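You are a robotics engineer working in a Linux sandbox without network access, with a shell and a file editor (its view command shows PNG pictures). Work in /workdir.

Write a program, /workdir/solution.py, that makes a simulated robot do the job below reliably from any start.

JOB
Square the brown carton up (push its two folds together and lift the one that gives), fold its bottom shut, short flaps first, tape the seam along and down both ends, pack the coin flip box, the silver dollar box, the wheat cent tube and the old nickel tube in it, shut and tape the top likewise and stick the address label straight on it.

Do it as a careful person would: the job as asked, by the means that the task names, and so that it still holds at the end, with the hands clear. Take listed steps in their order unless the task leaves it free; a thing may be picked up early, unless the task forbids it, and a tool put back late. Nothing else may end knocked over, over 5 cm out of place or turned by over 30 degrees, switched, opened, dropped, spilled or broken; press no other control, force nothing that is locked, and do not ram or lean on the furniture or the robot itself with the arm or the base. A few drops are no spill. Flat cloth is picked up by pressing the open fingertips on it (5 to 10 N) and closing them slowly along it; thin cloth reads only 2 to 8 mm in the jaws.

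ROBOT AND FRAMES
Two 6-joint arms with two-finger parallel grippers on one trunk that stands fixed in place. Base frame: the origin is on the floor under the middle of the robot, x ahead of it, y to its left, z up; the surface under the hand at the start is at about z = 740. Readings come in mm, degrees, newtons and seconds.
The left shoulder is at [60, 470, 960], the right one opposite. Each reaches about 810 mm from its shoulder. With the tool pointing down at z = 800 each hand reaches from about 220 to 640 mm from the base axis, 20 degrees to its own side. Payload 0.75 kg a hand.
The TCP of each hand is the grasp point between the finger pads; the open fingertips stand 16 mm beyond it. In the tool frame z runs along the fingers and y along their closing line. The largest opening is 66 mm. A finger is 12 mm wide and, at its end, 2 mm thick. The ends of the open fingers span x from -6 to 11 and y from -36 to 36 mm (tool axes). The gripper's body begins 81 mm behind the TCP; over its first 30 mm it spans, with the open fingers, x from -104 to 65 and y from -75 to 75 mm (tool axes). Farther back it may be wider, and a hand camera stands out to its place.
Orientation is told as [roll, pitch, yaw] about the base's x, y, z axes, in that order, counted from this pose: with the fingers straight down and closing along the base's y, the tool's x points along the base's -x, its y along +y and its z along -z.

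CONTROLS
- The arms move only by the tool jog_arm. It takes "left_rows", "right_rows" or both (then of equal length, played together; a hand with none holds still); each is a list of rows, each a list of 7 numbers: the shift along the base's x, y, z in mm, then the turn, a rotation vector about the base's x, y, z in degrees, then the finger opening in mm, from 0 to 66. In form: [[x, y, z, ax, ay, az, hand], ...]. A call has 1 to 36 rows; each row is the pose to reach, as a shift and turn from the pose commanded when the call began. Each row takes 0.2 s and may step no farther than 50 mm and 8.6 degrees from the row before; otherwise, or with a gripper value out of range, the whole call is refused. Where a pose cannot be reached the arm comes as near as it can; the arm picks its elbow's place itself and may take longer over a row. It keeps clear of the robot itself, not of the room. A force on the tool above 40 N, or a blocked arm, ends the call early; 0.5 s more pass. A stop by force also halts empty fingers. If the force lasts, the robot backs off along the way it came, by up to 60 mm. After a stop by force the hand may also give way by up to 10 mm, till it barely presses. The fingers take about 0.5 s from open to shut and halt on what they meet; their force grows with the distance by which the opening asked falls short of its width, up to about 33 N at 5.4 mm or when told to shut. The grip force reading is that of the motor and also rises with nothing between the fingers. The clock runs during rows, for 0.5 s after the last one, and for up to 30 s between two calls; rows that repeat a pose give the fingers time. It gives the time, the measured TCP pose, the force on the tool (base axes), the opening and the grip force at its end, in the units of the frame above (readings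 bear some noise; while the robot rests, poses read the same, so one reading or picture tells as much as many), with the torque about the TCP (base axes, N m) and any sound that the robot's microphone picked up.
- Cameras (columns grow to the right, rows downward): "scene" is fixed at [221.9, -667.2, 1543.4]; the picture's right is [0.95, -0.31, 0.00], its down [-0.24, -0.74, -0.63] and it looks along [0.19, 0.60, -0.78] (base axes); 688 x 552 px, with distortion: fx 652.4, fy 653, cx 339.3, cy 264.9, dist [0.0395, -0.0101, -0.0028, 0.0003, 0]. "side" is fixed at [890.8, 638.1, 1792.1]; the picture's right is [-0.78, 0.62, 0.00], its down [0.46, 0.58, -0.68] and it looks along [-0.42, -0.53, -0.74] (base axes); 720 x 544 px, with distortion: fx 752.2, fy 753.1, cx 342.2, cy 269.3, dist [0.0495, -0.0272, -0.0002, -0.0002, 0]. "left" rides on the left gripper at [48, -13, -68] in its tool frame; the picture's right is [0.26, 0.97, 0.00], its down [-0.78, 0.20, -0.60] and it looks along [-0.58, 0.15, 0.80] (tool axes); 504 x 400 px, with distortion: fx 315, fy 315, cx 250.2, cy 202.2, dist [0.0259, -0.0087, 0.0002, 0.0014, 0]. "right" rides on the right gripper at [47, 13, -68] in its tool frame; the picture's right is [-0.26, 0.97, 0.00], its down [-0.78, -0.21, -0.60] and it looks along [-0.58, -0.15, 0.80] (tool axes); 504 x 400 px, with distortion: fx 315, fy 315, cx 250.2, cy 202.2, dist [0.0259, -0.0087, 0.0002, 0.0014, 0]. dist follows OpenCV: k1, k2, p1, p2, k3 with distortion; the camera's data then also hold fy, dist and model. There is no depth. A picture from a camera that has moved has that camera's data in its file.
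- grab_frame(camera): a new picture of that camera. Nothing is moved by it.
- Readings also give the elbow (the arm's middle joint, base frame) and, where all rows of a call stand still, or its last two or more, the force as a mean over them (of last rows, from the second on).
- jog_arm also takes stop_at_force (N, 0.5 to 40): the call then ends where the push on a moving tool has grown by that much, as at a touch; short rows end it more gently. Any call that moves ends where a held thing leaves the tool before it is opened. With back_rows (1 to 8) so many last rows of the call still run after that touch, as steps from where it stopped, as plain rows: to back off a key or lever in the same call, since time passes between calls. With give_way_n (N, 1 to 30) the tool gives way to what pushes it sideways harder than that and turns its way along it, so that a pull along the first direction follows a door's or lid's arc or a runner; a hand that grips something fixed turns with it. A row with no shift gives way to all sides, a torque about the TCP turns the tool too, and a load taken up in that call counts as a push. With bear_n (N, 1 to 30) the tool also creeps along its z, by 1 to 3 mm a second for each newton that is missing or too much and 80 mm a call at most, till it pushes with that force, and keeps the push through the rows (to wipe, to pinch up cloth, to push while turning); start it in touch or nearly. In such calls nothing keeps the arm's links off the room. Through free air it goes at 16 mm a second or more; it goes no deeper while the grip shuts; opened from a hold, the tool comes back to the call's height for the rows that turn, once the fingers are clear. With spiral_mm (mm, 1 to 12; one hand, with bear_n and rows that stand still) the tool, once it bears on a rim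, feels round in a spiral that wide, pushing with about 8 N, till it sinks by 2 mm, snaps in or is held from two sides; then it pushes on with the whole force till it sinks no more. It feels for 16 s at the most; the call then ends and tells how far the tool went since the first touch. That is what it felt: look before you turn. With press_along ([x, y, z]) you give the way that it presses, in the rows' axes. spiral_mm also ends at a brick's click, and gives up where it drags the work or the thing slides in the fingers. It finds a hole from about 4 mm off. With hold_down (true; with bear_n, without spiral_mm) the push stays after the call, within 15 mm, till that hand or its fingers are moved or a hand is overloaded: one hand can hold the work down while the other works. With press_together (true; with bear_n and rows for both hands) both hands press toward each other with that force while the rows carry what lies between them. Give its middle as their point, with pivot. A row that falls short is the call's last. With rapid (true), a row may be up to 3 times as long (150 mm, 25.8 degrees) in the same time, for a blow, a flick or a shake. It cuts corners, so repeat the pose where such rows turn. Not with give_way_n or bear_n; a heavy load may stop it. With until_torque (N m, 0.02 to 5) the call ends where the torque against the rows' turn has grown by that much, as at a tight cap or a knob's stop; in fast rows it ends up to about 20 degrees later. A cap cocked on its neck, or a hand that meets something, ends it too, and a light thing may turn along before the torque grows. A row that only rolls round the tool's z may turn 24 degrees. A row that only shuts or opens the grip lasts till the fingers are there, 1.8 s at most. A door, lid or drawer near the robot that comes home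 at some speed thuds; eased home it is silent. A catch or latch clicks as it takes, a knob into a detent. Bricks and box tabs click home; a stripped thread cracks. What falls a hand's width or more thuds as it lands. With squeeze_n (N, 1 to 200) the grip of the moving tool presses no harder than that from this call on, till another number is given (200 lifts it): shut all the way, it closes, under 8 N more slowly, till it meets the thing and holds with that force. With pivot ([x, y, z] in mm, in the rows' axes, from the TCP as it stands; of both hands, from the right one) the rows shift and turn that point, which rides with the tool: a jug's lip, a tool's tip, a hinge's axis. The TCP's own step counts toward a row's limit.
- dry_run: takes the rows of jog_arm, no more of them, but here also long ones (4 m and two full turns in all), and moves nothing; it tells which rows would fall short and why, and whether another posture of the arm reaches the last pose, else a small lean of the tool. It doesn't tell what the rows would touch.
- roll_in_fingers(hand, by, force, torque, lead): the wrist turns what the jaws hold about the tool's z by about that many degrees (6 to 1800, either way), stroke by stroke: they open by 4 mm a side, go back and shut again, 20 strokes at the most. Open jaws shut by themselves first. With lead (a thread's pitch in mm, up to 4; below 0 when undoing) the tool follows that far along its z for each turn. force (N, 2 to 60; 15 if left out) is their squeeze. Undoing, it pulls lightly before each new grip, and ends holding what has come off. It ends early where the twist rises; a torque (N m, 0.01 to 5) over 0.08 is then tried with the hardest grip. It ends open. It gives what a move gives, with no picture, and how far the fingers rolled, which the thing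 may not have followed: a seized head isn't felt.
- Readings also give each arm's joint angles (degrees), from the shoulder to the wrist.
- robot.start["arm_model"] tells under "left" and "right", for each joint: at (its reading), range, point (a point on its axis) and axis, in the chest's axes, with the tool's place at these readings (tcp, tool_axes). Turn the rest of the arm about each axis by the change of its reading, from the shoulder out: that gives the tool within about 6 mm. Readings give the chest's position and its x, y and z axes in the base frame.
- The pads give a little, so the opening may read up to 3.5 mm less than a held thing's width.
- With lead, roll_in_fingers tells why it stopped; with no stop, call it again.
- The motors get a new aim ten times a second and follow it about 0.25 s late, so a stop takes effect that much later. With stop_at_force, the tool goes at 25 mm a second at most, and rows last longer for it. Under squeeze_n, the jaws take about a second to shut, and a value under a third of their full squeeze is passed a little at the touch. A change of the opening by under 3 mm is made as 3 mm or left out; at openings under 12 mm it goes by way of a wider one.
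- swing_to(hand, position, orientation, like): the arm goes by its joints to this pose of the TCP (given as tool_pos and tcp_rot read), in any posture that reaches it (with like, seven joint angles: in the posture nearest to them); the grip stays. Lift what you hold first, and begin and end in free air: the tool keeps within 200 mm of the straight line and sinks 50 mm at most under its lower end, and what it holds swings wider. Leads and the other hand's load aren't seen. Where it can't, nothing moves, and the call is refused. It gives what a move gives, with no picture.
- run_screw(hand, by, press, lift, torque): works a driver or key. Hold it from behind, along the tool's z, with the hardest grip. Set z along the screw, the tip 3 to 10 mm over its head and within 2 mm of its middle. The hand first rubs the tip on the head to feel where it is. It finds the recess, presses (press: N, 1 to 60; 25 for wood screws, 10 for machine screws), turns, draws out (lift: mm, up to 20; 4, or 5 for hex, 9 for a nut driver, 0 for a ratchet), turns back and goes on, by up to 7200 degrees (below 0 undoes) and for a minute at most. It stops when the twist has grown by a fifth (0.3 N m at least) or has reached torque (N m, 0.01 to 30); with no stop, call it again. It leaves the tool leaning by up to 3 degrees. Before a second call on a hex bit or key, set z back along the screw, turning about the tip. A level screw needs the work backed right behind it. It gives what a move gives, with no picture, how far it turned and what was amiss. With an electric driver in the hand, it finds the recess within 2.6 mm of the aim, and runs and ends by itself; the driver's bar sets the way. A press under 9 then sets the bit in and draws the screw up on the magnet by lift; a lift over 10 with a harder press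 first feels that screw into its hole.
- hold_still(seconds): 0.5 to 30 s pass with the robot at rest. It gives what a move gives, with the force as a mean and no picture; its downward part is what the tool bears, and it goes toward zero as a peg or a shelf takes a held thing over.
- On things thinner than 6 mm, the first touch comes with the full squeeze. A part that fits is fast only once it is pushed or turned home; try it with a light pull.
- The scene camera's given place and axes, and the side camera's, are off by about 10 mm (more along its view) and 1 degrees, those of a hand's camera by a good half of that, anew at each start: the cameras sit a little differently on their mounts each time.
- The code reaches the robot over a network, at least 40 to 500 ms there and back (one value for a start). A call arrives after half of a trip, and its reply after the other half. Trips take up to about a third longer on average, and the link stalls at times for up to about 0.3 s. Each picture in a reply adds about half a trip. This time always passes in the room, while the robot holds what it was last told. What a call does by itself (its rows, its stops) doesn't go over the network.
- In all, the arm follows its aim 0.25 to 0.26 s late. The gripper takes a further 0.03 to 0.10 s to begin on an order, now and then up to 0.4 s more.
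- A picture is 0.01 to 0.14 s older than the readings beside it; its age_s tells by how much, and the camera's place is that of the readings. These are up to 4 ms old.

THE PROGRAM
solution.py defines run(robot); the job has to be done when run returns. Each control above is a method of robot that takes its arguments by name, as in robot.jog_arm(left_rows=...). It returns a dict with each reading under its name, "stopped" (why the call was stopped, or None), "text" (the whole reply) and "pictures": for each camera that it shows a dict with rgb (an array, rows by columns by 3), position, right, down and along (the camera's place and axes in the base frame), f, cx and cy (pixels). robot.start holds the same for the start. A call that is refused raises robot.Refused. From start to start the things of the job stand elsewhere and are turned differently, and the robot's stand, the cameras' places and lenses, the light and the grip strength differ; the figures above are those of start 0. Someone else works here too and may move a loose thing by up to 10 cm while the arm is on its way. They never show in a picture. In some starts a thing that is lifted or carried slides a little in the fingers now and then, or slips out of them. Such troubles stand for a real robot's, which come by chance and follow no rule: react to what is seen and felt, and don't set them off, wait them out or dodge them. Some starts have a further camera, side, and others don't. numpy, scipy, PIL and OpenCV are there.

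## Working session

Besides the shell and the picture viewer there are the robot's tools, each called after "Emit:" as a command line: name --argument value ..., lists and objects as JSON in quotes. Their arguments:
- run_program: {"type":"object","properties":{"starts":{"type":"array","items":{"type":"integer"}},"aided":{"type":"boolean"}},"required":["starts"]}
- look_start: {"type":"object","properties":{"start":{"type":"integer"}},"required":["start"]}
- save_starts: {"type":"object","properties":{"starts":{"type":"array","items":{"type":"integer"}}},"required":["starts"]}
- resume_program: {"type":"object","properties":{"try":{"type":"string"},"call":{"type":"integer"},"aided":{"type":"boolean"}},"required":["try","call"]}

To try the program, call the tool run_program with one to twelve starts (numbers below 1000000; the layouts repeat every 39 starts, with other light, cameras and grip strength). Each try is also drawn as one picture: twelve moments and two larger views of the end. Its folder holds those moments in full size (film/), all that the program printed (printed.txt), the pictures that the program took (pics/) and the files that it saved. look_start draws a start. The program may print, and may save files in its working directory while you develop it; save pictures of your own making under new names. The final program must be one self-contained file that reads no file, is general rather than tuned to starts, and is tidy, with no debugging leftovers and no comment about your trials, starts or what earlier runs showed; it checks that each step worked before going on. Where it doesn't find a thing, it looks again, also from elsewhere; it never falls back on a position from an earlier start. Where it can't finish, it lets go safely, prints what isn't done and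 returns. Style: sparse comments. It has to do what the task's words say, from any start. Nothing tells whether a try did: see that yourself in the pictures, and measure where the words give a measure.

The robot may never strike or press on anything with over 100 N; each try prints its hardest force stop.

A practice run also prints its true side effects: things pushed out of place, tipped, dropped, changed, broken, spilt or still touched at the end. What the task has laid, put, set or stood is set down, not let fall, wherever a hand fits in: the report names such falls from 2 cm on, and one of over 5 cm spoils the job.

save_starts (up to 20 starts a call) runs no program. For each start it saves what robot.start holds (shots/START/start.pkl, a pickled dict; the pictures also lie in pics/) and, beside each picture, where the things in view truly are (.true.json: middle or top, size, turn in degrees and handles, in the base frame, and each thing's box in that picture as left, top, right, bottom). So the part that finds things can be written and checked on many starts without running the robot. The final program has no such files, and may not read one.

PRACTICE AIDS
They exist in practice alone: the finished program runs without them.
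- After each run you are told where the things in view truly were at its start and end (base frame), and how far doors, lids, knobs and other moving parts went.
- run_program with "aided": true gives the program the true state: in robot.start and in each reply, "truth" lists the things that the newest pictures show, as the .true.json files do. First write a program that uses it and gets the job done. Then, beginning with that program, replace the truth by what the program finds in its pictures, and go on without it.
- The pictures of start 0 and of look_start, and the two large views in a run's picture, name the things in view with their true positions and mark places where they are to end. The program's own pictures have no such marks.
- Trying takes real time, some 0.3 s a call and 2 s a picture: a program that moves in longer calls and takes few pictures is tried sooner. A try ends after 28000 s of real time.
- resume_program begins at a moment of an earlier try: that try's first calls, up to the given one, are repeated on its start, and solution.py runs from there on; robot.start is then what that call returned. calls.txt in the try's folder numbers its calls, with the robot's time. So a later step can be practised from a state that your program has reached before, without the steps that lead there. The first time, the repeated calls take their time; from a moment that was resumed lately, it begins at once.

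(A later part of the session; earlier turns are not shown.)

```bash
cd /workdir; ls; ls src tools; wc -l src/*; grep -n -v '^\s*$' runs/111_start145/out.txt | tail -60
```

```text
dev
pics
runs
shots
solution.py
src
start0
tools
v
src:
a_base.py
b_see.py
c_fit.py
d_ways.py
e_plan.py
f_job.py
g_job.py

tools:
ba.py
brief.sh
build.py
crop.py
design.py
dry.py
fake.py
fakeall.sh
final.py
fitarm.py
full.sh
gunview.py
hand.py
heard.py
kp.py
lay.py
layouts.py
mont.py
mosaic.py
o.sh
o2.sh
ortho.py
pm.py
res.sh
rests.py
shots.py
show.py
sub.py
tfind.py
tplan.py
track.py
w.py
ws.py
   475 src/a_base.py
   202 src/b_see.py
   263 src/c_fit.py
   316 src/d_ways.py
   223 src/e_plan.py
   308 src/f_job.py
   590 src/g_job.py
  2377 total
1:#48 table edge [231.2   0.3   0.1] m60 err  
2:#48 leaflet [ 636.7 -250.1   -1.9] m47 err [ 7.6 -2.4  0.1] 
3:#48 carton [ 427.3 -235.4  -71.1] m21 err [ 6.9 -0.5 -0.1] 
4:#48 gun [ 342.8 -606.9   -9. ] m42 err [ 8.8 -0.9  0. ] 
5:#48 feeder [530.2  63.9  21.5] m44 err [ 6.2 -1.1  0.5] 
6:#48 board [344.2 187.6  86.5] m41 err [ 6.2 -1.4  0.5] 
7:#48 old nickel tube [342.4 165.3  -3.3 748.7  85.   28.   28. ] m36 err [ 6.4 -1.7  0.7  0.7] 
8:#48 wheat cent tube [338.4 106.   -4.3 748.2  85.   28.   28. ] m28 err [ 5.4 -1.  -0.3  0.2] 
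9:#48 coin flip box [304.2 252.   86.6 748.4  70.   54.   40. ] m44 err [ 6.2 -1.   0.6  0.4] 
10:#48 silver dollar box [396.  246.1  87.5 748.4  54.   54.   26. ] m40 err [ 6.  -0.9  1.5  0.4] 
11:SAVED 0 call 48 t 91.5 == 0 survey done, real 613
12:#56 carton [ 425.9 -235.9  -70.5] m17 err [ 5.5 -1.   0.5] 
13:  buckle [29. 18. 42.] 4 real 4.3   opened [ 30.  -81.1 124.1] [0.4 0.4 0.1]
14:#70 sleeve [ 408.6 -157.1  -65.7   83. ] true m21 ([402.0, -154.0, 742.0], -65.0, 0) 82.4 97.6 82.4
15:#88 box [ 434.  -162.8  125.8   96.3    1.5   -3.7   -2.2   -1.5] m24 true l-0(-5,4,0) r1(-1,2,0) n0(-5,5,0) f1(-3,1,0)
16:SAVED 1 call 88 t 229.3 == 1 square_up done, real 209
17:#99 box [ 440.2 -156.5  123.9   91.7    0.1   64.7   -1.6   -4. ] m26 true l-0(-7,5,0) r66(-3,3,0) n0(-6,6,0) f-1(-3,2,0)
18:#110 box [ 441.9 -154.5  122.8   91.6   64.1   64.2   -3.1   -3.6] m31 true l66(-6,6,0) r66(-2,4,0) n-2(-4,6,0) f-1(-4,3,0)
19:#114 STOP stopped in row 6 (right hand): the held thing left the tool; the commanded pose is now the measured one
20:#121 box [ 436.2 -142.4  123.1   92.1   99.6   63.9   -3.1   -4.4] m29 true l102(-6,5,0) r66(-2,4,0) n-1(-4,6,0) f-1(-3,2,0)
21:#136 box [ 429.1 -156.2  127.6   91.9  100.    62.4   -3.7   -3.8] m27 true l102(-7,5,0) r66(-3,3,0) n-1(-5,5,0) f-1(-4,2,0)
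22:#146 box [ 437.5 -165.9  127.9   92.1   85.2   90.2   -3.6   -4.2] m28 true l86(-7,4,0) r94(-3,3,0) n-1(-5,6,0) f-1(-5,2,0)
23:#170 box [ 436.9 -168.1  126.8   93.1   85.6   94.3   86.    83.6] m26 true l91(-8,2,0) r92(-4,2,0) n90(-5,3,0) f90(-6,-1,0)
24:#175 gun [ 344.  -608.4   -7.9] m39 err [10.  -2.4  1.1] 
25:  grip r 22.0 10.1N   grip r 21.7 32.0N   gun in hand [-7.  44.5] 35.322273
26:   true gun tilt (89, 0)
27:SAVED t184 call 184 t 457.4 
28:  heard 1 0 [-1.2  0.4 -2.1]   heard 3 0 [ 3.7 -1.9  1.1]   heard 6 0 [ 3.8 -0.1  1.2]   heard 12 0 [ 4.5 -1.  -4.8]   heard 14 0 [-0.6 -1.8 -2.9]   heard 14 1 [ 2.7 -0.9  0.1] #197 STOP stopped in row 12 (right hand): the held thing left the tool; the commanded pose is now the measured one
29:  TROUBLE put_gun_back the load has slipped out of the fingers
30:#208 gun [ 283.  -578.1    3.5] m7 err  MISSED
31:#214 gun [ 278.6 -239.7   -0.4] m2 err  MISSED
32:#221 gun [ 460.2 -666.4  102.2] m7 err  MISSED
33:  TROUBLE put_gun_back the gun is not to be seen
34:#229 gun [ 279.  -545.4  -11. ] m8 err  MISSED
35:#235 gun [ 278.6 -239.5   -0.4] m1 err  MISSED
36:#242 gun [ 460.2 -666.4  102.2] m7 err  MISSED
37:  TROUBLE put_gun_back the gun is not to be seen
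38:80, in go
39:    t0=time.time(); step(); s.save(str(i)); say(f'== {i} {step.__name__} done, real {time.time()-t0:.0f}')
40:                    ~~~~^^
41:  File "/workdir/dev/sol.py", line 2194, in close
42:    unbroken = self.tape(not held)
43:  File "/workdir/dev/sol.py", line 2185, in tape
44:    self.attempt(self.put_gun_back, arms=[right])
45:    ~~~~~~~~~~~~^^^^^^^^^^^^^^^^^^^^^^^^^^^^^^^^^
46:  File "/workdir/dev/sol.py", line 1846, in attempt
47:    return step(*arguments)
48:  File "/workdir/dev/sol.py", line 2124, in put_gun_back
49:    self.locate('gun')
50:    ~~~~~~~~~~~^^^^^^^
51:  File "/workdir/dev/sol.py", line 1634, in locate
52:    raise Failed(f'the {name} is not to be seen')
53:sol.Failed: the gun is not to be seen
55:doubts [] times {'swing_to': [5.0, 5.0, 5.0, 0.0], 'jog_arm': [148.0, 810.0, 624.0, 403.0], 'grab_frame': [89.0, 95.0, 0.0, 0.0]}
```

```bash
cd /workdir; cat src/g_job.py
```

```text
# ---------------------------------------------------------------- the job

class Job(Finder):
    def __init__(self, robot):
        super().__init__(robot)
        self.place = self.gun_home = None
        self.taken = {}  # for each arm: what it holds, the way to put that back, and its weight
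        self.twist = 0  # of the label in the fingers
        self.doubts = []

    def approach(self, arm, way):
        """Goes through free air to a pose, and has its opening on arrival."""
        self.travel(arm, way)
        self.move(arm, way._replace(push=NONE))

    def lift(self, *arms, by=80):
        self.move_both({arm: [shifted(arm.way, by * Z, push=NONE)] for arm in arms})

    def back_off(self, *arms):
        """Takes the hands off whatever they touch, and brings the commands back in step with the arms."""
        for arm in arms or self.arms:
            if arm.idle:
                continue
            with suppress(Failed):
                if not len(arm.held):
                    self.grip(arm, max(arm.width, min(OPEN, arm.opening + 14)), squeeze_n=200)
            for away in (60 * Z - 30 * arm.way.R[:, 2], 50 * Z, -40 * arm.way.R[:, 2]):
                with suppress(Failed):
                    self.move(arm, shifted(arm.way, away, push=NONE))
                    break
            with suppress(Failed):
                self.swing(arm, arm.goal)
            arm.idle = not len(arm.held)
        for arm in arms or self.arms:
            with suppress(Failed):
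                if arm.idle and not len(arm.held):
                    self.park(arm)
                    self.grip(arm, OPEN)
                    arm.idle = True

    def attempt(self, step, *arguments, tries=3, arms=(), then=None):
        """Tries a step until it comes off; after a failure the arms back off, and then something else may be done."""
        for count in range(1, tries + 1):
            try:
                if count > 1 and then:
                    then()
                return step(*arguments)
            except Failed as trouble:
                say('  TROUBLE', step.__name__, trouble)
                if count == tries:
                    raise
                self.back_off(*arms)

    def hold(self, arm, name, way, balls, weight):
        arm.held, arm.grasped = balls, arm.opening
        self.taken[arm] = name, way, weight
        self.things.pop(name, None)

    def set_down(self, arm, pose=None, way=None):
        """Sets what a hand holds down with a pose, or where it was taken from."""
        name, back, weight = self.taken[arm]
        if name == 'gun':
            return self.lay_gun()
        way = way or back
        self.travel(arm, shifted(way, 90 * Z))
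        self.move(arm, shifted(way, 22 * Z, width=0, push=weight), rest=0)
        self.move(arm, shifted(way, Z, width=0), step=8, rest=2)
        arm.held = NOTHING
        if name in self.places:
            self.put(name, self.places[name] if pose is None else pose)
        self.grip(arm, way.width)
        self.lift(arm, by=95)

    def let_go(self):
        self.back_off()
        for arm in self.arms:
            with suppress(Failed):
                if len(arm.held):
                    self.set_down(arm)
                self.park(arm)

    def pinch(self, arm, ways, least=1.2, most=6):
        self.approach(arm, ways[0])
        if ways[1:-1]:
            self.move(arm, *ways[1:-1])
        self.settle(arm)
        self.move(arm, ways[-1], step=15)
        if not least < self.grip(arm, 0) < most:
            self.move(arm, *ways[::-1])
            raise Failed('the flap is not between the fingers')

    # ------------------------------------------------------------ squaring

    def slide_sheet(self):
        """Draws the flat carton under the right fingertips to where both hands reach its folds."""
        for _ in range(4):
            pose = self.places['carton']
            shift = level(self.squaring_place(pose, self.place)[0] - pose)
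            if not shift.any():
                return
            point = level(pose, TABLE + 12) + 50 * heading(pose[2])
            ways = dragging_ways(point, shift, azimuth_of(point - self.right.shoulder), 8)
            self.approach(self.right, ways[0])
            if self.sleeve[3]:
                self.move(self.right, *ways[1:], step=12)
                self.sleeve[:2] += shift[:2]
                self.see_carton()
                continue
            if self.still_there('carton', self.right):
                self.move(self.right, *ways[1:], step=12)
                self.locate('carton')
            self.note_flat()

    def beside_folds(self, lean, up, press=0):
        pose = self.places['carton']
        return {arm: [touch(level(pose, TABLE + up) + out * heading(pose[2]), R, 0, -press * Z, leading_tip(R))]
                for arm, out, R in ((self.left, -195, leaning(*lean)), (self.right, 199, leaning(pose[2] + 180, 20)))}

    def buckle(self, lean, up):
        """Pushes the folds together, the right fingertip so far up; tells where the crease is that the right fold rose about."""
        left, right, pose = self.left, self.right, self.places['carton']
        a = heading(pose[2])
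        self.move_both(self.beside_folds(lean, 4), step=8)
        self.move_both(self.beside_folds(lean, 3, 6), rest=2)
        z0 = right.tip[2]
        fold = level(pose, right.tip[2] + up) + 185 * a
        self.move(right, *[touch(fold + out * a + over * Z, right.way.R, 0, -push * a)
                           for out, over, push in ((12, 2, 0), (4, 0, 0), (-12, 0, 2))], step=5)
        say('  buckle', np.round(vec(*lean) - (pose[2], 0, 0)), up, 'real %.1f' % (right.tip[2] - z0), end=' ')
        crease = right.tip - 150 * a - 5 * Z
        runs = opening_ways(left.way.p + left.way.R @ leading_tip(left.way.R), crease, pose[2], lean)
        self.move_both({arm: run[:6] for arm, run in zip(self.arms, runs)}, step=10)
        say('  opened', right.tip - crease, left.tip - (left.way.p + left.way.R @ leading_tip(left.way.R)))
        if norm(right.pose[0] - right.way.p) < 20:
            return crease
        self.move_both({left: [runs[0][0]._replace(push=-8 * Z)], right: [shifted(runs[1][0], 3 * Z, push=-2 * a)]}, step=12)

    def open_sheet(self):
        """Pushes the two folds together until the right one rises, and lifts that one on."""
        if self.sleeve[3] < 25:
            self.slide_sheet()
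        lean = self.squaring(self.places['carton'])[0]
        for arm, ways in self.beside_folds(lean, 90).items():
            self.approach(arm, ways[0])
        if not self.sleeve[3] and not self.still_there('carton', *self.arms):
            raise Failed('the flat carton has been moved')
        self.move_both(self.beside_folds(lean, 20))
        for up in (4, 3, 5):
            crease = self.buckle(lean, up)
            if crease is not None:
                break
        else:
            raise Failed('neither fold gives')
        azimuth = self.places['carton'][2]
        runs = opening_ways(self.left.tip, crease, azimuth, lean)
        self.move_both({arm: run[6:14] for arm, run in zip(self.arms, runs)}, step=12, rest=5)
        self.move_both({arm: run[14:] for arm, run in zip(self.arms, runs)}, step=12)
        self.sleeve = np.r_[(crease - 110 * heading(azimuth))[:2], azimuth, 90]
        self.see_carton()

    def stand_up(self):
        right, box = self.right, upright_flaps(self.place, UPSIDE_DOWN)
        self.park(self.left)
        reach, carry = standing_ways(self.sleeve, box, self.standing_up(self.sleeve, self.place)[0])
        self.pinch(right, reach)
        self.move(right, *carry[:-1], step=15, turn=4)
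        self.move(right, carry[-1], step=8)
        self.grip(right, 40)
        self.lift(right)
        self.see_box(box.sheared(180 - self.sleeve[3]))

    def square_up(self):
        def go_on():
            if not self.box and self.sleeve[3] < 70:
                self.open_sheet()
                if self.sleeve[3] < 70:
                    raise Failed('the carton does not stay square')
            if not self.box:
                self.stand_up()

        self.place = self.work_place()[0]
        self.note_flat()
        self.attempt(go_on, tries=7, then=lambda: self.see_carton(stands=self.sleeve[3] >= 70))

    # ------------------------------------------------------------ closing

    def carry_box(self, ways, *arguments):
        """Clasps the carton where it stands, and ends those ways at the work place."""
        runs = self.clasping(ways(self.box, *arguments), ways(upright_flaps(self.place, self.box.height), *arguments))
        for arm, run in runs.items():
            self.approach(arm, run[0])
        self.move_both({arm: run[1:2] for arm, run in runs.items()})
        self.move_both({arm: run[2:] for arm, run in runs.items()}, step=9)
        self.move_both({arm: [arm.way._replace(width=OPEN)] for arm in self.arms}, rest=2)

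    def shift_box(self):
        """Slides the carton back to the work place, if it stands too far from it."""
        if self.out_of_place():
            self.carry_box(sliding_ways)
            self.see_box(Box(np.r_[self.place, self.box.pose[3:]], self.box.height))

    def drag_box(self):
        """Draws the taped carton back to the work place under the right fingertips, if it stands far from it."""
        for _ in range(3):
            shift = level(self.place - self.box.pose[:3])
            if norm(shift) < 30:
                return
            point = self.box.at(0, 0, 2) - 25 * unit(shift)
            ways = dragging_ways(point, shift, azimuth_of(point - self.right.shoulder), 14)
            self.approach(self.right, ways[0])
            self.move(self.right, *ways[1:], step=12)
            self.see_box(Box(self.box.pose + np.r_[shift, [0] * 5], self.box.height), taped=True)

    def bent(self, flap, angle):
        """The carton as it should be with one flap at a new angle."""
        pose = self.box.pose.copy()
        pose[4 + ('left', 'right', 'near', 'far').index(flap)] = angle
        return Box(pose, self.box.height)

    def fold_short_flap(self, name):
        """A skewed carton would jam the flap, so the left hand first holds it while the right one sets it square."""
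        left, right, box = self.left, self.right, self.box
        hold = [shifted(way, 10 * Z) for way in near_flap_ways(box)[0]] if name == 'right' and abs(box.shear - 90) > 7 else None
        if hold:
            self.pinch(left, hold)
        self.pinch(right, short_fold_ways(box, getattr(box, name))[0])
        if hold:
            self.box = box = box.sheared(90)
            self.move(right, short_fold_ways(box, box.right)[0][1]._replace(width=0), step=6, turn=3)
            self.move(left, hold[1], hold[1], *hold[::-1])
        self.move(right, *short_fold_ways(box, getattr(box, name))[1], step=12)
        self.see_box(self.bent(name, 70))

    def crease_short_flap(self, name):
        straddle, squeeze, release = crease_ways(self.box, getattr(self.box, name))
        self.approach(self.right, straddle[0])
        self.move(self.right, *straddle[1:], step=15)
        with suppress(Failed):
            self.move(self.right, *squeeze, rest=20, squeeze_n=12)
        self.move(self.right, *release, step=15, squeeze_n=200)
        self.see_box(self.bent(name, 90))

    def out_of_place(self):
        off = self.box.pose[:3] - self.place
        planned = min(self.closing_eases(upright_flaps(self.place, self.box.height)))
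        return norm(off * (1, 1, 2)) > 10 and min(self.closing_eases(self.box)) < min(0.3, planned - 0.1)

    def shut_short_flaps(self):
        for _ in range(7):
            self.shift_box()
            name = 'right' if self.box.right.angle < max(42, self.box.left.angle) else 'left'
            angle = getattr(self.box, name).angle
            if angle > 74:
                return
            (self.fold_short_flap if angle < 42 else self.crease_short_flap)(name)
        if min(self.box.pose[4:6]) < 45:
            raise Failed('the short flaps do not stay down')

    def shut_long_flaps(self):
        """Ends with the left hand holding both long flaps down."""
        self.shift_box()
        left, right, box = self.left, self.right, self.box
        pinch, bend, meet, release, press = near_flap_ways(box)
        self.park(right)
        self.pinch(left, pinch)
        self.move(left, *bend, rest=2)
        self.approach(right, meet[0])
        self.move(right, *meet[1:], rest=2)
        self.move(left, *release)
        self.move(right, *press, rest=2)
        pinch, bend = far_flap_ways(box)
        self.pinch(left, pinch)
        self.move(left, *bend, rest=2)
        self.lift(right, by=100)
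        self.grip(right, OPEN)
        self.see_box(shut(box), [right])
        if min(self.box.pose[6:]) < 72:
            raise Failed('a long flap stands open')

    def hold_seam(self):
        self.shift_box()
        hold = far_flap_ways(self.box)[1][-1]
        self.approach(self.left, shifted(hold, 70 * Z))
        self.move(self.left, shifted(hold, 10 * Z, push=NONE), hold, step=15, rest=2)

    def look_again(self):
        self.see_box(self.box)

    # ------------------------------------------------------------ taping

    def take_gun(self):
        right = self.right
        self.approach(right, shifted(self.gun_ways(self.places['gun'])[0], 130 * Z))
        if not self.still_there('gun', right):
            self.gun_home = self.places['gun']
            raise Failed('the tape gun has been moved')
        if self.gun_home is None:
            self.gun_home = self.places['gun']
        way, lifting = self.gun_ways(self.places['gun'])
        self.move(right, shifted(way, 50 * Z), way, rest=2)
        self.settle(right)
        if abs(self.grip(right, 0, squeeze_n=11) - 22.5) > 4:
            self.move(right, way, shifted(way, 130 * Z), squeeze_n=200)
            raise Failed('the tape gun is not between the fingers')
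        self.hold(right, 'gun', way, gun_balls(DIPPED), GUN_WEIGHT)
        self.move(right, *lifting[:-1], step=12, rest=2)
        self.grip(right, 0, squeeze_n=200)
        self.move(right, lifting[-1]._replace(push=GUN_WEIGHT), step=15, rest=0)
        self.travel(right, GUN_READY)

    def lay_gun(self):
        right, (way, lifting) = self.right, self.gun_ways(self.gun_home)
        self.travel(right, GUN_READY)
        self.travel(right, lifting[-1])
        self.move(right, *lifting[-2::-1], step=15, rest=2)
        right.held = NOTHING
        self.put('gun', self.gun_home)
        self.move(right, way, way, way, shifted(way, 130 * Z), rest=2)

    def put_gun_back(self):
        """Lays the gun where it belongs, from the hand or from wherever it has fallen."""
        right, home = self.right, self.gun_home
        if 'gun' not in self.things and not len(right.held):
            self.places['gun'] = np.r_[right.pose[0][:2], home[2]]
            self.locate('gun')
        for _ in range(3):
            if len(right.held):
                self.lay_gun()
                self.still_there('gun', right)
            off = self.places['gun'] - home
            if norm(off[:2]) < 25 and abs(wrap(off[2])) < 18:
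                return
            self.take_gun()
        self.lay_gun()

    def run_tape(self, grip, first_strip):
        """Tells whether the strip was heard to run unbroken from end to end."""
        def roll(ways, feeling=NONE):
            """Later ways are shifted by as much as the roller, at the end of these, is off along the way that it feels."""
            self.move(right, *[shifted(way, shift) for way in ways], step=6, turn=3, rest=3)
            (p, R), roller = right.pose, (ROLLER - grip.p) @ grip.R
            say('  heard', self.heard.count('rip'), self.heard.count('snap'), (p + R @ roller - right.way.p - right.way.R @ roller) @ about(2, box.azimuth), end=' ')
            shift[:] += np.clip((p + R @ roller - right.way.p - right.way.R @ roller) @ feeling, -10, 10) * feeling

        left, right, box, shift = self.left, self.right, self.box, np.zeros(3)
        start, press, climb, first, second, down, cut, away = self.taping(box, grip)
        self.move(right, *start, rest=2)
        self.heard = ''
        roll(press, box.along)
        roll(climb, Z)
        roll(first)
        if first_strip and self.heard.count('rip') < 3:
            raise Failed('the tape does not take')
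        self.move(left, *self.side_hold(box, left.way), step=12, rest=2)
        shift[:2] = 0
        roll(second, box.along)
        roll(down)
        unbroken = 'snap' not in self.heard
        roll(cut)
        self.move(right, *away, step=18)
        return unbroken

    def present_gun(self):
        """Fetches the gun to the right end of the seam, and tells how it sits in the hand."""
        if 'gun' not in self.things:
            self.put_gun_back()
        self.take_gun()
        self.approach(self.right, tape_ways(self.box, DIPPED)[0][0])
        found = self.see_gun()
        if found.match < 22 or not (-25 < found.pose[0] < 12 and abs(found.pose[1] - GUN_DIP) < 12):
            raise Failed('the tape gun sits askew in the fingers')
        return gun_grip(found.pose)

    def tape(self, first_strip):
        """Lays a strip over the seam that the left hand holds, and tells whether it ran unbroken."""
        left, right = self.arms
        grip = self.attempt(self.present_gun, tries=6, arms=[right])
        try:
            unbroken = self.run_tape(grip, first_strip)
        except Failed as trouble:
            say('  TROUBLE', trouble)
            unbroken = False
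            self.back_off(right)
        self.move(left, left.way._replace(push=NONE), shifted(left.way, 60 * Z + 20 * self.box.along, width=OPEN, push=NONE))
        left.idle = True
        self.attempt(self.put_gun_back, arms=[right])
        return unbroken

    def close(self):
        """Shuts the flaps and tapes them, over again where the tape has gaps."""
        self.attempt(self.shut_short_flaps, tries=4, then=self.look_again)
        held = False
        for _ in range(5):
            self.attempt(self.hold_seam if held else self.shut_long_flaps, tries=4, then=self.look_again)
            unbroken = self.tape(not held)
            shares = self.tape_shares() if held or self.heard.count('rip') >= 3 else (0, 0, 0)
            if (unbroken or held) and min(shares) > 0.7 and shares[1] > 0.9:
                return
            if shares[1] <= 0.5:
                self.see_box(shut(self.box))
            held = min(self.box.pose[6:]) > 72
        if not held:
            raise Failed('the tape does not hold the flaps')
        self.doubts.append('the tape may have gaps')

    def flip(self):
        if self.quarters == 2:
            return
        if self.quarters == 0:
            self.drag_box()
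        self.carry_box(flip_ways, self.quarters)
        self.see_roll()
        if self.quarters != 2:
            raise Failed('the carton has not turned over')

    def turn_over(self):
        self.attempt(self.flip, tries=5, then=self.see_roll)

    # ------------------------------------------------------------ packing

    def take_good(self, arm, name):
        choice = self.grasp(arm, name, self.places[name])[0]
        self.approach(arm, hovering(good_grasp(self.places[name], *choice)))
        if not self.still_there(name, arm):
            raise Failed(f'the {name} has been moved')
        pose = self.places[name]
        period = 90 if abs(pose[4] - pose[5]) < 3 else 180
        way = good_grasp(pose, choice[0] + wrap(pose[2] - choice[0], period), choice[1])
        self.move(arm, shifted(way, 60 * Z), way, step=15, rest=2)
        self.settle(arm)
        if abs(self.grip(arm, 0) - pose[5] + 1) > 3.5:
            self.move(arm, way, shifted(way, 60 * Z), hovering(way), rest=2)
            self.still_there(name, arm)
            raise Failed(f'the {name} is not between the fingers')
        middle = level(pose, pose[3] + pose[6] / 2)
        self.hold(arm, name, way, np.array([np.r_[(middle + s * heading(pose[2]) - way.p) @ way.R, pose[5] * 0.6]
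                                            for s in (pose[4] - pose[5]) * vec(-.5, 0, .5)]), Z)
        self.move(arm, shifted(way, 90 * Z, width=0, push=Z))

    def hand_over(self, name):
        """The left hand sets a good down where the right one reaches it."""
        left = self.left
        if not len(left.held):
            self.take_good(left, name)
        tilt = np.arccos(min(1, -self.taken[left][1].R[2, 2])) / DEG
        pose = self.handover_place(name, tilt)[0]
        self.set_down(left, pose, good_grasp(pose, *self.grasp(left, name, pose, [tilt])[0]))
        left.idle = True

    def over_carton(self, way):
        return shifted(way, (TABLE + 225 - way.p[2]) * Z)

    def lower_in(self, name, along, base):
        right, size = self.right, self.places[name][4:]
        way = packing_way(self.box, size, along, base)
        self.travel(right, self.over_carton(way), rest=1)
        self.check_box()
        self.move(right, self.over_carton(way), shifted(way, 30 * Z))
        self.move(right, way, step=10, rest=2)
        right.held = NOTHING
        self.grip(right, min(OPEN, size[1] + 9))
        self.move(right, self.over_carton(way)._replace(width=None, push=NONE), rest=2)

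    def strayed(self, name):
        """Whether a good that has left the hand lies outside the carton."""
        if self.seen_inside(name):
            return False
        self.fallen.add(name)
        try:
            self.locate(name)
        except Failed:
            self.doubts.append(f'the {name} is not to be seen in the carton')
            return False
        if self.gaps(level(self.places[name], TABLE + 20)[None], [n for n in self.things if n != 'carton']) > 0:
            return True
        del self.things[name]
        return False

    def pack_good(self, name, along, base):
        left, right = self.arms
        if name not in self.things and not len(left.held) and not len(right.held) and not self.strayed(name):
            return
        try:
            if not len(right.held):
                eases = [self.grasp(arm, name, self.places[name])[1] for arm in self.arms]
                if len(left.held) or eases[1] < np.clip(eases[0], 0.05, 0.5):
                    right.idle = True
                    self.hand_over(name)
                self.take_good(right, name)
            self.lower_in(name, along, base)
        except Slipped:
            self.places[name][:2] = (left if right.idle else right).pose[0][:2]
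            raise
        if not self.seen_inside(name):
            raise Failed(f'the {name} is not seen in the carton')

    def make_ready(self):
        self.look_again()
        if self.out_of_place():
            for arm in self.arms:
                if len(arm.held):
                    self.set_down(arm)
            self.shift_box()

    def pack(self):
        self.attempt(self.shift_box, then=self.look_again)
        tubes, flip_box, dollar_box = list(GOODS)[:2], 'coin flip box', 'silver dollar box'
        for name, along in zip(tubes + [flip_box], (-48, 48, 0)):
            self.attempt(self.pack_good, name, along, 0, tries=7, then=self.make_ready)
        self.attempt(self.pack_good, dollar_box, 0, self.places[flip_box][6], tries=7, then=self.make_ready)
        self.grip(self.right, OPEN)
        self.see_box(self.box)

    # ------------------------------------------------------------ labelling

    def take_label(self):
        left, self.twist = self.left, self.peeling()
        self.approach(left, peeling_ways(self.places['feeder'], self.twist)[0][0])
        if not self.still_there('feeder', left):
            raise Failed('the label feeder has been moved')
        _, reach, pinch, peel = peeling_ways(self.places['feeder'], self.twist)
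        self.move(left, *reach, step=12, rest=2)
        self.move(left, *pinch, rest=3)
        self.move(left, *peel, step=6, rest=3)
        if self.label_on_feeder():
            raise Failed('the label has stayed on the feeder')
        self.hold(left, 'label', reach[-1], np.array([(0, -30, 55, 40)]), NONE)

    def dab(self, alongs, across):
        self.approach(self.right, shifted(dab_ways(self.box, alongs[0], across)[0], 50 * Z))
        for along in alongs:
            ways = dab_ways(self.box, along, across)
            self.move(self.right, *ways, step=15, rest=2)
            self.move(self.right, ways[0], rest=0)
        self.lift(self.right)

    def lay_label(self):
        """The left hand lays the label down, and lets go of it once the right one holds its far end."""
        if not len(self.left.held):
            return
        self.drag_box()
        left, right, box = self.left, self.right, self.box
        ways = labelling_ways(box, self.labelling(box, self.twist)[0], self.twist)
        self.park(right)
        self.travel(left, ways[0], rest=3)
        self.check_box(right, taped=True)
        self.move(left, *ways[1:5], step=5, rest=2)
        left.held = NOTHING
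        dab = dab_ways(box, -38, LABEL_ACROSS)
        self.approach(right, shifted(dab[0], 80 * Z))
        self.move(right, *dab, step=12, rest=2)
        self.move(left, ways[5], rest=2)
        self.move(left, *ways[6:], step=6)
        self.move(right, dab[0])

    def label(self):
        self.park(self.right)
        self.attempt(self.take_label, tries=4, arms=[self.left])
        self.attempt(self.lay_label, then=lambda: self.see_box(self.box, [self.right], taped=True))
        place = vec(0, LABEL_ACROSS, 0)
        for alongs in ((-15, 8, 28, 48), (-48, -24, 0, 24, 48)):
            self.park(self.left)
            self.attempt(self.dab, place[0] + vec(*alongs), place[1])
            self.move_both({arm: [arm.way._replace(width=OPEN)] for arm in self.arms})
            seen = self.see_label()
            if seen is not None and norm(seen[:2] - place[:2]) < 12:
                break
            place = place if seen is None else seen
        if seen is None or abs(seen[2]) > 8:
            raise Failed('the label does not lie flat and straight on the carton')

    def steps(self):
        return [('finding the things', self.survey), ('squaring the carton up', self.square_up),
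                ('shutting and taping the bottom', self.close), ('turning the carton over', self.turn_over),
                ('packing the goods', self.pack), ('shutting and taping the top', self.close),
                ('sticking the label on', self.label), ('clearing the hands', self.park)]


def run(robot):
    job = Job(robot)
    steps = job.steps()
    for i, (_, step) in enumerate(steps):
        try:
            step()
        except Failed as trouble:
            job.let_go()
            print(f'Stopped, as {trouble}. Not done:', ', '.join(words for words, _ in steps[i:]))
            break
    for doubt in job.doubts:
        print(f'Not confirmed: {doubt}')
```

```bash
cd /workdir; cat src/f_job.py; ls runs/111_start145 runs/111_start145/film; sed -n 180,210p runs/111_start145/calls.txt | cut -c1-200
```

```text
# ---------------------------------------------------------------- finding things

SURVEY = {
    'left': ((-43, -27, 137, -70, 31, 95), (-20, 28, 82, -64, 74, 41), (-2, 30, 80, -59, 74, 63),
             (-4, 18, 71, -65, 62, -85), (-7, -21, 107, -46, 89, -43), (-58, 17, 93, 68, 52, -57),
             (-61, -3, 121, 37, 72, -8), (-58, 5, 89, 50, 60, 118), (-55, 7, 92, 45, 29, 127)),
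    'right': ((47, 20, 85, -39, 86, 30), (61, 18, 78, -37, 96, 37), (0, 20, 66, 35, 87, 52),
              (-14, -15, 105, 0, 100, 0), (27, 14, 90, -29, 25, -85), (-3, 28, 81, 67, 90, -40),
              (-28, -6, 120, 25, 100, -33), (3, -33, 142, 61, 46, -101))}

# A thing's shape, the lowest and highest x, y and azimuth to try, the steps between, the least match, and its size.
Sought = namedtuple('Sought', 'shape low high step least size', defaults=[()])
SOUGHT = {'table edge': Sought(lying(TABLE_EDGE), (100, 0, -8), (400, 0, 8), (4, 1, .5), 15),
          'leaflet': Sought(lying(LEAFLET), (480, -520, -40), (860, 150, 40), (12, 16, 4), 20),
          'carton': Sought(lying(FLAT), (280, -460, -140), (660, 60, -40), (10, 10, 4), 7),
          'gun': Sought(lying(GUN, 769), (180, -820, -70), (660, -250, 100), (14, 14, 10), 15),
          'feeder': Sought(lying(FEEDER), (400, -120, -70), (780, 420, 70), (10, 10, 10), 15),
          'board': Sought(lying(BOARD), (230, -80, 0), (600, 460, 172), (14, 14, 8), 10)}
FALLEN = {name: [Sought(lying(part), (180, -330, 0, 745), (640, 500, 340, 745), (12, 12, 20, 4), 14, size)
                 for size, part in faces(*GOODS[name])] for name in GOODS}
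SOUGHT.update({name: ways[0]._replace(low=(180, -180, 0, 745), high=(640, 500, 160, 745)) for name, ways in FALLEN.items()})


class Finder(Planner):
    def __init__(self, robot):
        super().__init__(robot)
        self.fixed_cameras = [name for name in robot.start['pictures'] if name not in ('left', 'right')]
        self.fixes, self.woods = {}, {}
        self.fallen = set()
        self.sleeve = self.box = None
        self.quarters = 0  # turns that the carton has made since its bottom was taped

    def picture(self, name):
        return self.corrected(View(name, self.call('grab_frame', camera=name)['pictures'][name], self))

    def corrected(self, view):
        view.eye, view.axes = view.placed(self.fixes.get(view.name, np.zeros(12)))
        view.wood = self.woods.get(view.name, view.wood)
        return view

    def pictures(self, *arms):
        return [self.picture(name) for name in [arm.name for arm in arms] + self.fixed_cameras]

    def survey(self):
        """Shows the table to the cameras from many sides, calibrates arms and cameras by it and finds the things."""
        self.things['unseen'] = [block(vec(600, 0, TABLE), 0, (800, 1800, 100))]
        self.put('leaflet', vec(560, -200, 0))
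        self.things['leaflet'] = [b._replace(half=b.half + 240 * Y) for b in self.things['leaflet']]
        for arm in self.arms:
            self.swing(arm, arm.goal + vec(0, -2, 1, 0, 0, 0))
        self.park()
        views = self.pictures(*self.arms)
        for arm in self.arms:
            for posture in SURVEY[arm.name]:
                self.travel(arm, vec(*posture), rest=2)
                views.append(self.picture(arm.name))
            views += self.pictures()
            self.park(arm)
        tracks = feature_tracks(views)
        self.calibrate(views, tracks)
        tops = []
        for name, height in (('feeder', 815), ('coin flip box', 788), ('silver dollar box', 774)):
            found = self.seek(name, views)
            tops += [level(found.pose, height)] * int(found.match > SOUGHT[name].least)
        self.calibrate(views, tracks, tops)
        for arm in self.arms:
            arm.offset = self.fixes[arm.name][:6]
            arm.goal = arm.goal + arm.offset
        missing = [name for name in SOUGHT if not self.recognise(name, views)]
        for name in missing:
            self.locate(name, near=False)
        del self.things['unseen']

    def calibrate(self, views, tracks, tops=()):
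        self.fixes = calibrate(views, tracks, tops)
        if 'left' not in self.fixes or 'right' not in self.fixes:
            raise Failed('a hand camera could not be calibrated')
        table = lattice(range(350, 600, 10), range(-600, 300, 10), [TABLE])
        for name in {view.name for view in views}:
            own = [self.corrected(view) for view in views if view.name == name]
            self.woods[name] = np.median(np.vstack([v.rgb[v.pixels(table)][v.clear[v.pixels(table)] > 0] for v in own]), 0)
        for view in views:
            self.corrected(view).cache = {key: view.cache[key] for key in view.cache if not isinstance(key, tuple)}

    def seek(self, name, views, reach=None):
        found = []
        for shape, low, high, step, _, size in FALLEN[name] if name in self.fallen else [SOUGHT[name]]:
            low, high, step = np.array([low, high, step], float)
            grids = [(low, high, step)]
            if reach:
                last = self.places[name][:len(step)]
                low[:2], high[:2] = last[:2] - reach, last[:2] + reach
                grids.append((last - step, last + step, step / 3))
            best = max((search(views, shape, lattice(*map(np.arange, low, high + step / 2, step)), 0.6 * step)
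                        for low, high, step in grids), key=lambda f: f.score)
            found.append(best._replace(pose=np.r_[best.pose, size]))
        return max(found, key=lambda f: f.match)

    def recognise(self, name, views, reach=None):
        found = self.seek(name, views, reach)
        if found.match < SOUGHT[name].least or name in GOODS and not shows(views, name, top_of(found.pose)):
            return False
        self.put(name, found.pose)
        return True

    def view_from(self, arm, target, turn=0, distance=380, dip=52):
        """A picture of a point by a hand's camera, from the side of its own shoulder or turned from there."""
        facing = azimuth_of(target - arm.shoulder) + turn

        def way(choice):
            return looking(arm, target, distance + choice[2], facing + choice[0], choice[1])

        def parts(choice):
            yield self.ease(arm, [way(choice)], ignore=(), fingers=True, held=arm.held)
            yield self.room(arm, arm.solve(*way(choice)[:2])[None], arm.width)[0] / 30 if slack(arm.solve(*way(choice)[:2])) > 0 else -1

        choice, ease = cheapest(lattice(range(-40, 41, 10), dip + vec(-17, -7, 3, 13), (0, 60, 120)), parts,
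                                lambda c: abs(c[0]) / 100 + abs(c[1] - dip) / 100 + c[2] / 400)
        if ease <= 0:
            return []
        if abs(arm.solve(*way(choice)[:2]) - arm.goal).max() > 12 or not arm.idle:
            arm.width = arm.width if len(arm.held) else OPEN
            self.travel(arm, way(choice), rest=2)
        arm.idle = True
        return [self.picture(arm.name)]

    def looks(self, target, arms, distance=380, right_turn=0):
        """Views of a point, more and from further sides each time that they are asked for."""
        views = []
        for turns, farther in (((-22, 22), 0), ((50, -50), 100), ((0, 75), 200)):
            for arm in arms:
                for turn in turns[len(arms) - 1:]:
                    views += self.view_from(arm, target, turn * arm.side + right_turn * (arm is self.right),
                                            distance + farther + 150 * (arm is not arms[-1]))
            views += self.pictures()
            yield views

    def locate(self, name, near=True):
        sought = SOUGHT[name]
        target = level(self.places[name] if near else np.mean([sought.low, sought.high], 0), TABLE + 20)
        arm = self.left if target[1] > 0 else self.right
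        for i, views in enumerate(self.looks(target, [arm], 420)):
            if self.recognise(name, views, 130 if near and i == 0 else None):
                return self.places[name]
        raise Failed(f'the {name} is not to be seen')

    def still_there(self, name, *arms):
        """Looks from where the hands are, and tells whether a thing lies where it was seen last."""
        before = self.places[name]
        if self.recognise(name, self.pictures(*arms), 130):
            off = self.places[name][:3] - before[:3]
            if norm(off[:2]) < 12 and abs(wrap(off[2], 90 if name in GOODS else 360)) < 8:
                return True
        self.put(name, before)
        self.locate(name)
        return False

    def see_carton(self, stands=False):
        """Finds the carton as it lies, flat or opened, and tells instead whether it stands, if that may be."""
        middle = level(self.sleeve, TABLE + 75)
        self.things['carton'] = [block(level(middle, TABLE), self.sleeve[2], (330, 250, 160))]
        if stands:
            self.things['carton'].append(block(level(self.place, TABLE), 0, (330, 330, 250)))
        for i, views in enumerate(self.looks(middle, self.arms, 430)):
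            shifts = np.arange(-50 - 50 * i, 51 + 50 * i, 10)
            found = search(views, sleeve, self.sleeve * (1, 1, 1, 0) + lattice(
                shifts, shifts, range(-12 - 8 * i, 13 + 8 * i, 4), range(2, 125, 6)), (6, 6, 2.5, 4))
            upright = stands and fit_box(views, upright_flaps(self.place, UPSIDE_DOWN), 140, False)
            if upright and upright.match > max(found.match, LEAST_MATCH):
                self.note_box(upright.pose, UPSIDE_DOWN)
                return
            if found.pose[3] < 6 and self.recognise('carton', views):
                return self.note_flat()
            if found.match > LEAST_MATCH:
                x, y, azimuth, shear = self.sleeve = found.pose
                centre = vec(x, y, TABLE) + 75 * cos(shear) * heading(azimuth)
                self.places['carton'] = np.r_[(vec(x, y, 0) + 75 * heading(azimuth))[:2], azimuth]
                self.things['carton'] = [block(centre, azimuth, (224 + 150 * abs(cos(shear)), 246, 4 + 150 * sin(shear)))]
                return
        raise Failed('the carton is not to be seen')

    def note_flat(self):
        pose = self.places['carton']
        self.sleeve = np.r_[(level(pose) - 75 * heading(pose[2]))[:2], pose[2], 0]

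    def note_box(self, pose, height):
        self.box = Box(pose, height)
        self.things['carton'] = [self.box.block]

    def see_gun(self):
        """How the gun sits in the right hand, as the left hand on the seam sees it."""
        found = search([self.picture('left')], held_gun(*self.right.pose), lattice(range(-35, 26, 5), range(10, 76, 2)), (3, 1.2))
        say('  gun in hand', found.pose, found.match)
        return found

    def see_box(self, expected, arms=None, taped=False):
        """The standing carton, sought round the place where it should be and with the flaps that it should have."""
        self.things['carton'] = [expected.block]
        for i, views in enumerate(self.looks(expected.at(0, 0, -10), arms or self.arms, right_turn=62 * taped)):
            for reach in (40, 130)[i > 0:]:
                found = fit_box(views, expected, reach, taped)
                if found.match > LEAST_MATCH + 3 * (reach == 40) - i:
                    self.note_box(found.pose, expected.height)
                    return views
        raise Failed('the carton is not to be seen')

    def see_roll(self):
        """Finds the carton with its bottom taped, on whichever side it rests."""
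        middle = level(self.box.rim, TABLE + 100)
        self.things['carton'] = [block(level(middle, TABLE), self.box.azimuth, (250, 250, 175))]
        grid = self.box.pose[:3] + lattice(range(-130, 131, 10), range(-130, 131, 10), range(-40, 41, 5))
        for views in self.looks(middle, self.arms, 420):
            found = [search(views, rolled(quarters), grid, (6, 6, 3), keep=2) for quarters in range(4)]
            second, best = np.argsort([f.score for f in found])[-2:]
            if found[best].match > 11 and found[best].score > 1.4 * found[second].score:
                self.quarters, box = best, upright_flaps(found[best].pose, UPRIGHT)
                if best == 2:
                    return self.note_box(fit_box(views, box, 10, False).pose, UPRIGHT)
                return self.note_box(shut(box).pose, UPSIDE_DOWN)
        raise Failed('the carton is not to be seen')

    def check_box(self, *arms, taped=False):
        """Raises if the cameras, from where they are, see the carton elsewhere than before."""
        found = fit_box(self.pictures(*arms), self.box, 120, taped)
        say('  check box', found.pose, found.match)
        if found.match > LEAST_MATCH and norm((found.pose - self.box.pose)[:3] * (1, 1, 2)) > 12:
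            self.note_box(found.pose, self.box.height)
            raise Failed('the carton has been moved')

    def tape_shares(self):
        """Looks at the shut carton, and tells how much of the right end, the seam and the left end is taped."""
        views = self.see_box(shut(self.box), taped=True)
        box, shares = self.box, []
        for points, normal, arm in (([box.at(-112, 0, -d) for d in (12, 17, 22, 27)], -box.along, self.right),
                                    ([box.at(a, 0, 2) for a in range(-100, 101, 10)], Z, None),
                                    ([box.at(112, 0, -d) for d in (12, 17, 22, 27)], box.along, self.left)):
            tint = tape_tint(views, box, np.array(points), normal)
            if arm and np.isnan(tint).any():
                turn = np.clip(wrap(azimuth_of(-normal) - azimuth_of(points[0] - arm.shoulder)), -70, 70)
                tint = tape_tint(views + self.view_from(arm, points[0], turn, 270, 40), box, np.array(points), normal)
            say('  tape', (100 * tint).round())
            shares.append(np.mean(~(tint < 0.09)))
        return shares

    def seen_inside(self, name):
        """Whether the right hand, from above the open carton, sees a good's colour in it."""
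        views = self.view_from(self.right, self.box.at(0, 0, -90), dip=80)
        for view in views:
            view.wood = 0.6 * view.wood
        return shows(views, name, self.box.rim + lattice(range(-66, 67, 3), range(-99, 100, 3), [0]) @ about(2, self.box.azimuth - 90).T)

    def label_on_feeder(self):
        pose = self.places['feeder']
        spots = level(pose, TABLE + 75) + lattice((-10, 15, 40), (-34, 34), [0]) @ about(2, pose[2]).T
        white = [view.colour('white', 1)[view.pixels(spots)].mean() for view in self.pictures(self.left)]
        say('  label on feeder', white)
        return max(white) > 30

    def see_label(self):
        """Where the label lies on the carton (along, across and turn), or None unless it lies flat."""
        views, box = self.see_box(self.box, taped=True), self.box
        found = search(views, lying(LABEL, box.height + 3), np.r_[box.pose[:3]] + lattice(
            range(-70, 71, 7), range(-70, 71, 7), range(-40, 41, 8)), (4, 4, 4))
        off = level(found.pose - box.pose[:3])
        say('  label', off @ box.along, off @ box.across, found.pose[2] - box.azimuth, found.match)
        return vec(off @ box.along, off @ box.across, found.pose[2] - box.azimuth) if found.match > 35 else None


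LEAST_MATCH = 13


def top_of(pose):
    """Points all over the top of a good."""
    x, y, z = pose[4:]
    return level(pose, pose[3]) + lattice(np.arange(-x / 2, x / 2, 3), np.arange(-y / 2, y / 2, 3), [z]) @ about(2, pose[2]).T


def shows(views, name, points):
    """Whether a good's own colour is seen at some of these points."""
    say('  shows', name, [np.sum(view.colour(GOODS[name][0], 1)[view.pixels(points)] > 25) for view in views]) if len(views) == 1 else 0
    return any(np.sum(view.colour(GOODS[name][0], 1)[view.pixels(points)] > 25) >= 6 for view in views)


def fit_box(views, expected, reach, taped):
    shape, loose = standing(expected.height, taped), vec(1, 1, 1, 1, *[not taped] * 4)
    shifts = np.arange(-reach, reach + 1, 10)
    shears = (-10, 0, 10) if expected.height > UPRIGHT and not taped else [0]
    grid = expected.pose + lattice(shifts, shifts, shifts / 2, shears, *[[0]] * 4)
    pose = search(views, shape, grid, vec(6, 6, 3, 3, 4, 4, 4, 4) * loose, keep=2).pose
    for i in () if taped else range(4, 8):
        angles = np.arange(-12, 160 if i < 6 else 100, 3)
        scan = np.tile(pose, (len(angles), 1))
        scan[:, i] = angles
        surprise = np.minimum(1, ((angles - expected.pose[i]) / 25) ** 2)
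        pose = scan[(scores(views, shape, scan, 2) - 600 * surprise).argmax()]
    return search(views, shape, pose[None], vec(2, 2, 1, 1.5, 2, 2, 2, 2) * loose, keep=1)


def tape_tint(views, box, points, normal):
    """How much the carton's colour at points of the seam differs from that beside them; nan where unseen."""
    tint = np.full(len(points), np.nan)
    for view in views:
        rows, columns = view.pixels(points[:, None] + vec(-14, -8, 8, 14, -44, -38, 38, 44)[:, None] * box.across)
        colour = np.log(cv2.GaussianBlur(view.rgb, (0, 0), 0.8)[rows, columns] + 10.0)
        seen = view.clear[rows, columns].all(1) & (unit(view.eye - points) @ normal > 0.3)
        change = np.median(colour[:, :4], 1) - np.median(colour[:, 4:], 1)
        tint = np.fmax(tint, np.where(seen & (change[:, 0] > -0.3), norm(change), np.nan))
    return tint
runs/111_start145:
calls.txt
film
film.png
log.pkl
out.txt
pics
printed.txt
rests.pkl
shots.pkl
solution.py
st_0.pkl
st_1.pkl
st_t184.pkl

runs/111_start145/film:
00_0s.png
01_37s.png
02_60s.png
03_126s.png
04_163s.png
05_226s.png
06_272s.png
07_338s.png
08_404s.png
09_542s.png
10_596s.png
11_630s.png
180 448.0 s jog_arm
181 453.6 s jog_arm
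182 456.3 s jog_arm
183 457.4 s jog_arm
184 457.6 s grab_frame
185 460.4 s jog_arm
186 463.3 s jog_arm
187 470.9 s jog_arm
188 477.2 s jog_arm
189 484.3 s jog_arm
190 492.2 s jog_arm
191 500.1 s jog_arm
192 501.6 s jog_arm
193 504.2 s jog_arm
194 509.3 s jog_arm
195 516.8 s jog_arm
196 519.5 s jog_arm
197 523.0 s jog_arm
198 524.4 s jog_arm
199 526.1 s jog_arm
200 527.0 s swing_to
201 531.3 s jog_arm
202 533.0 s jog_arm
203 536.5 s jog_arm
204 536.6 s grab_frame
205 541.2 s jog_arm
206 541.4 s grab_frame
207 541.6 s grab_frame
208 541.9 s grab_frame
209 545.8 s jog_arm
210 546.0 s grab_frame
```

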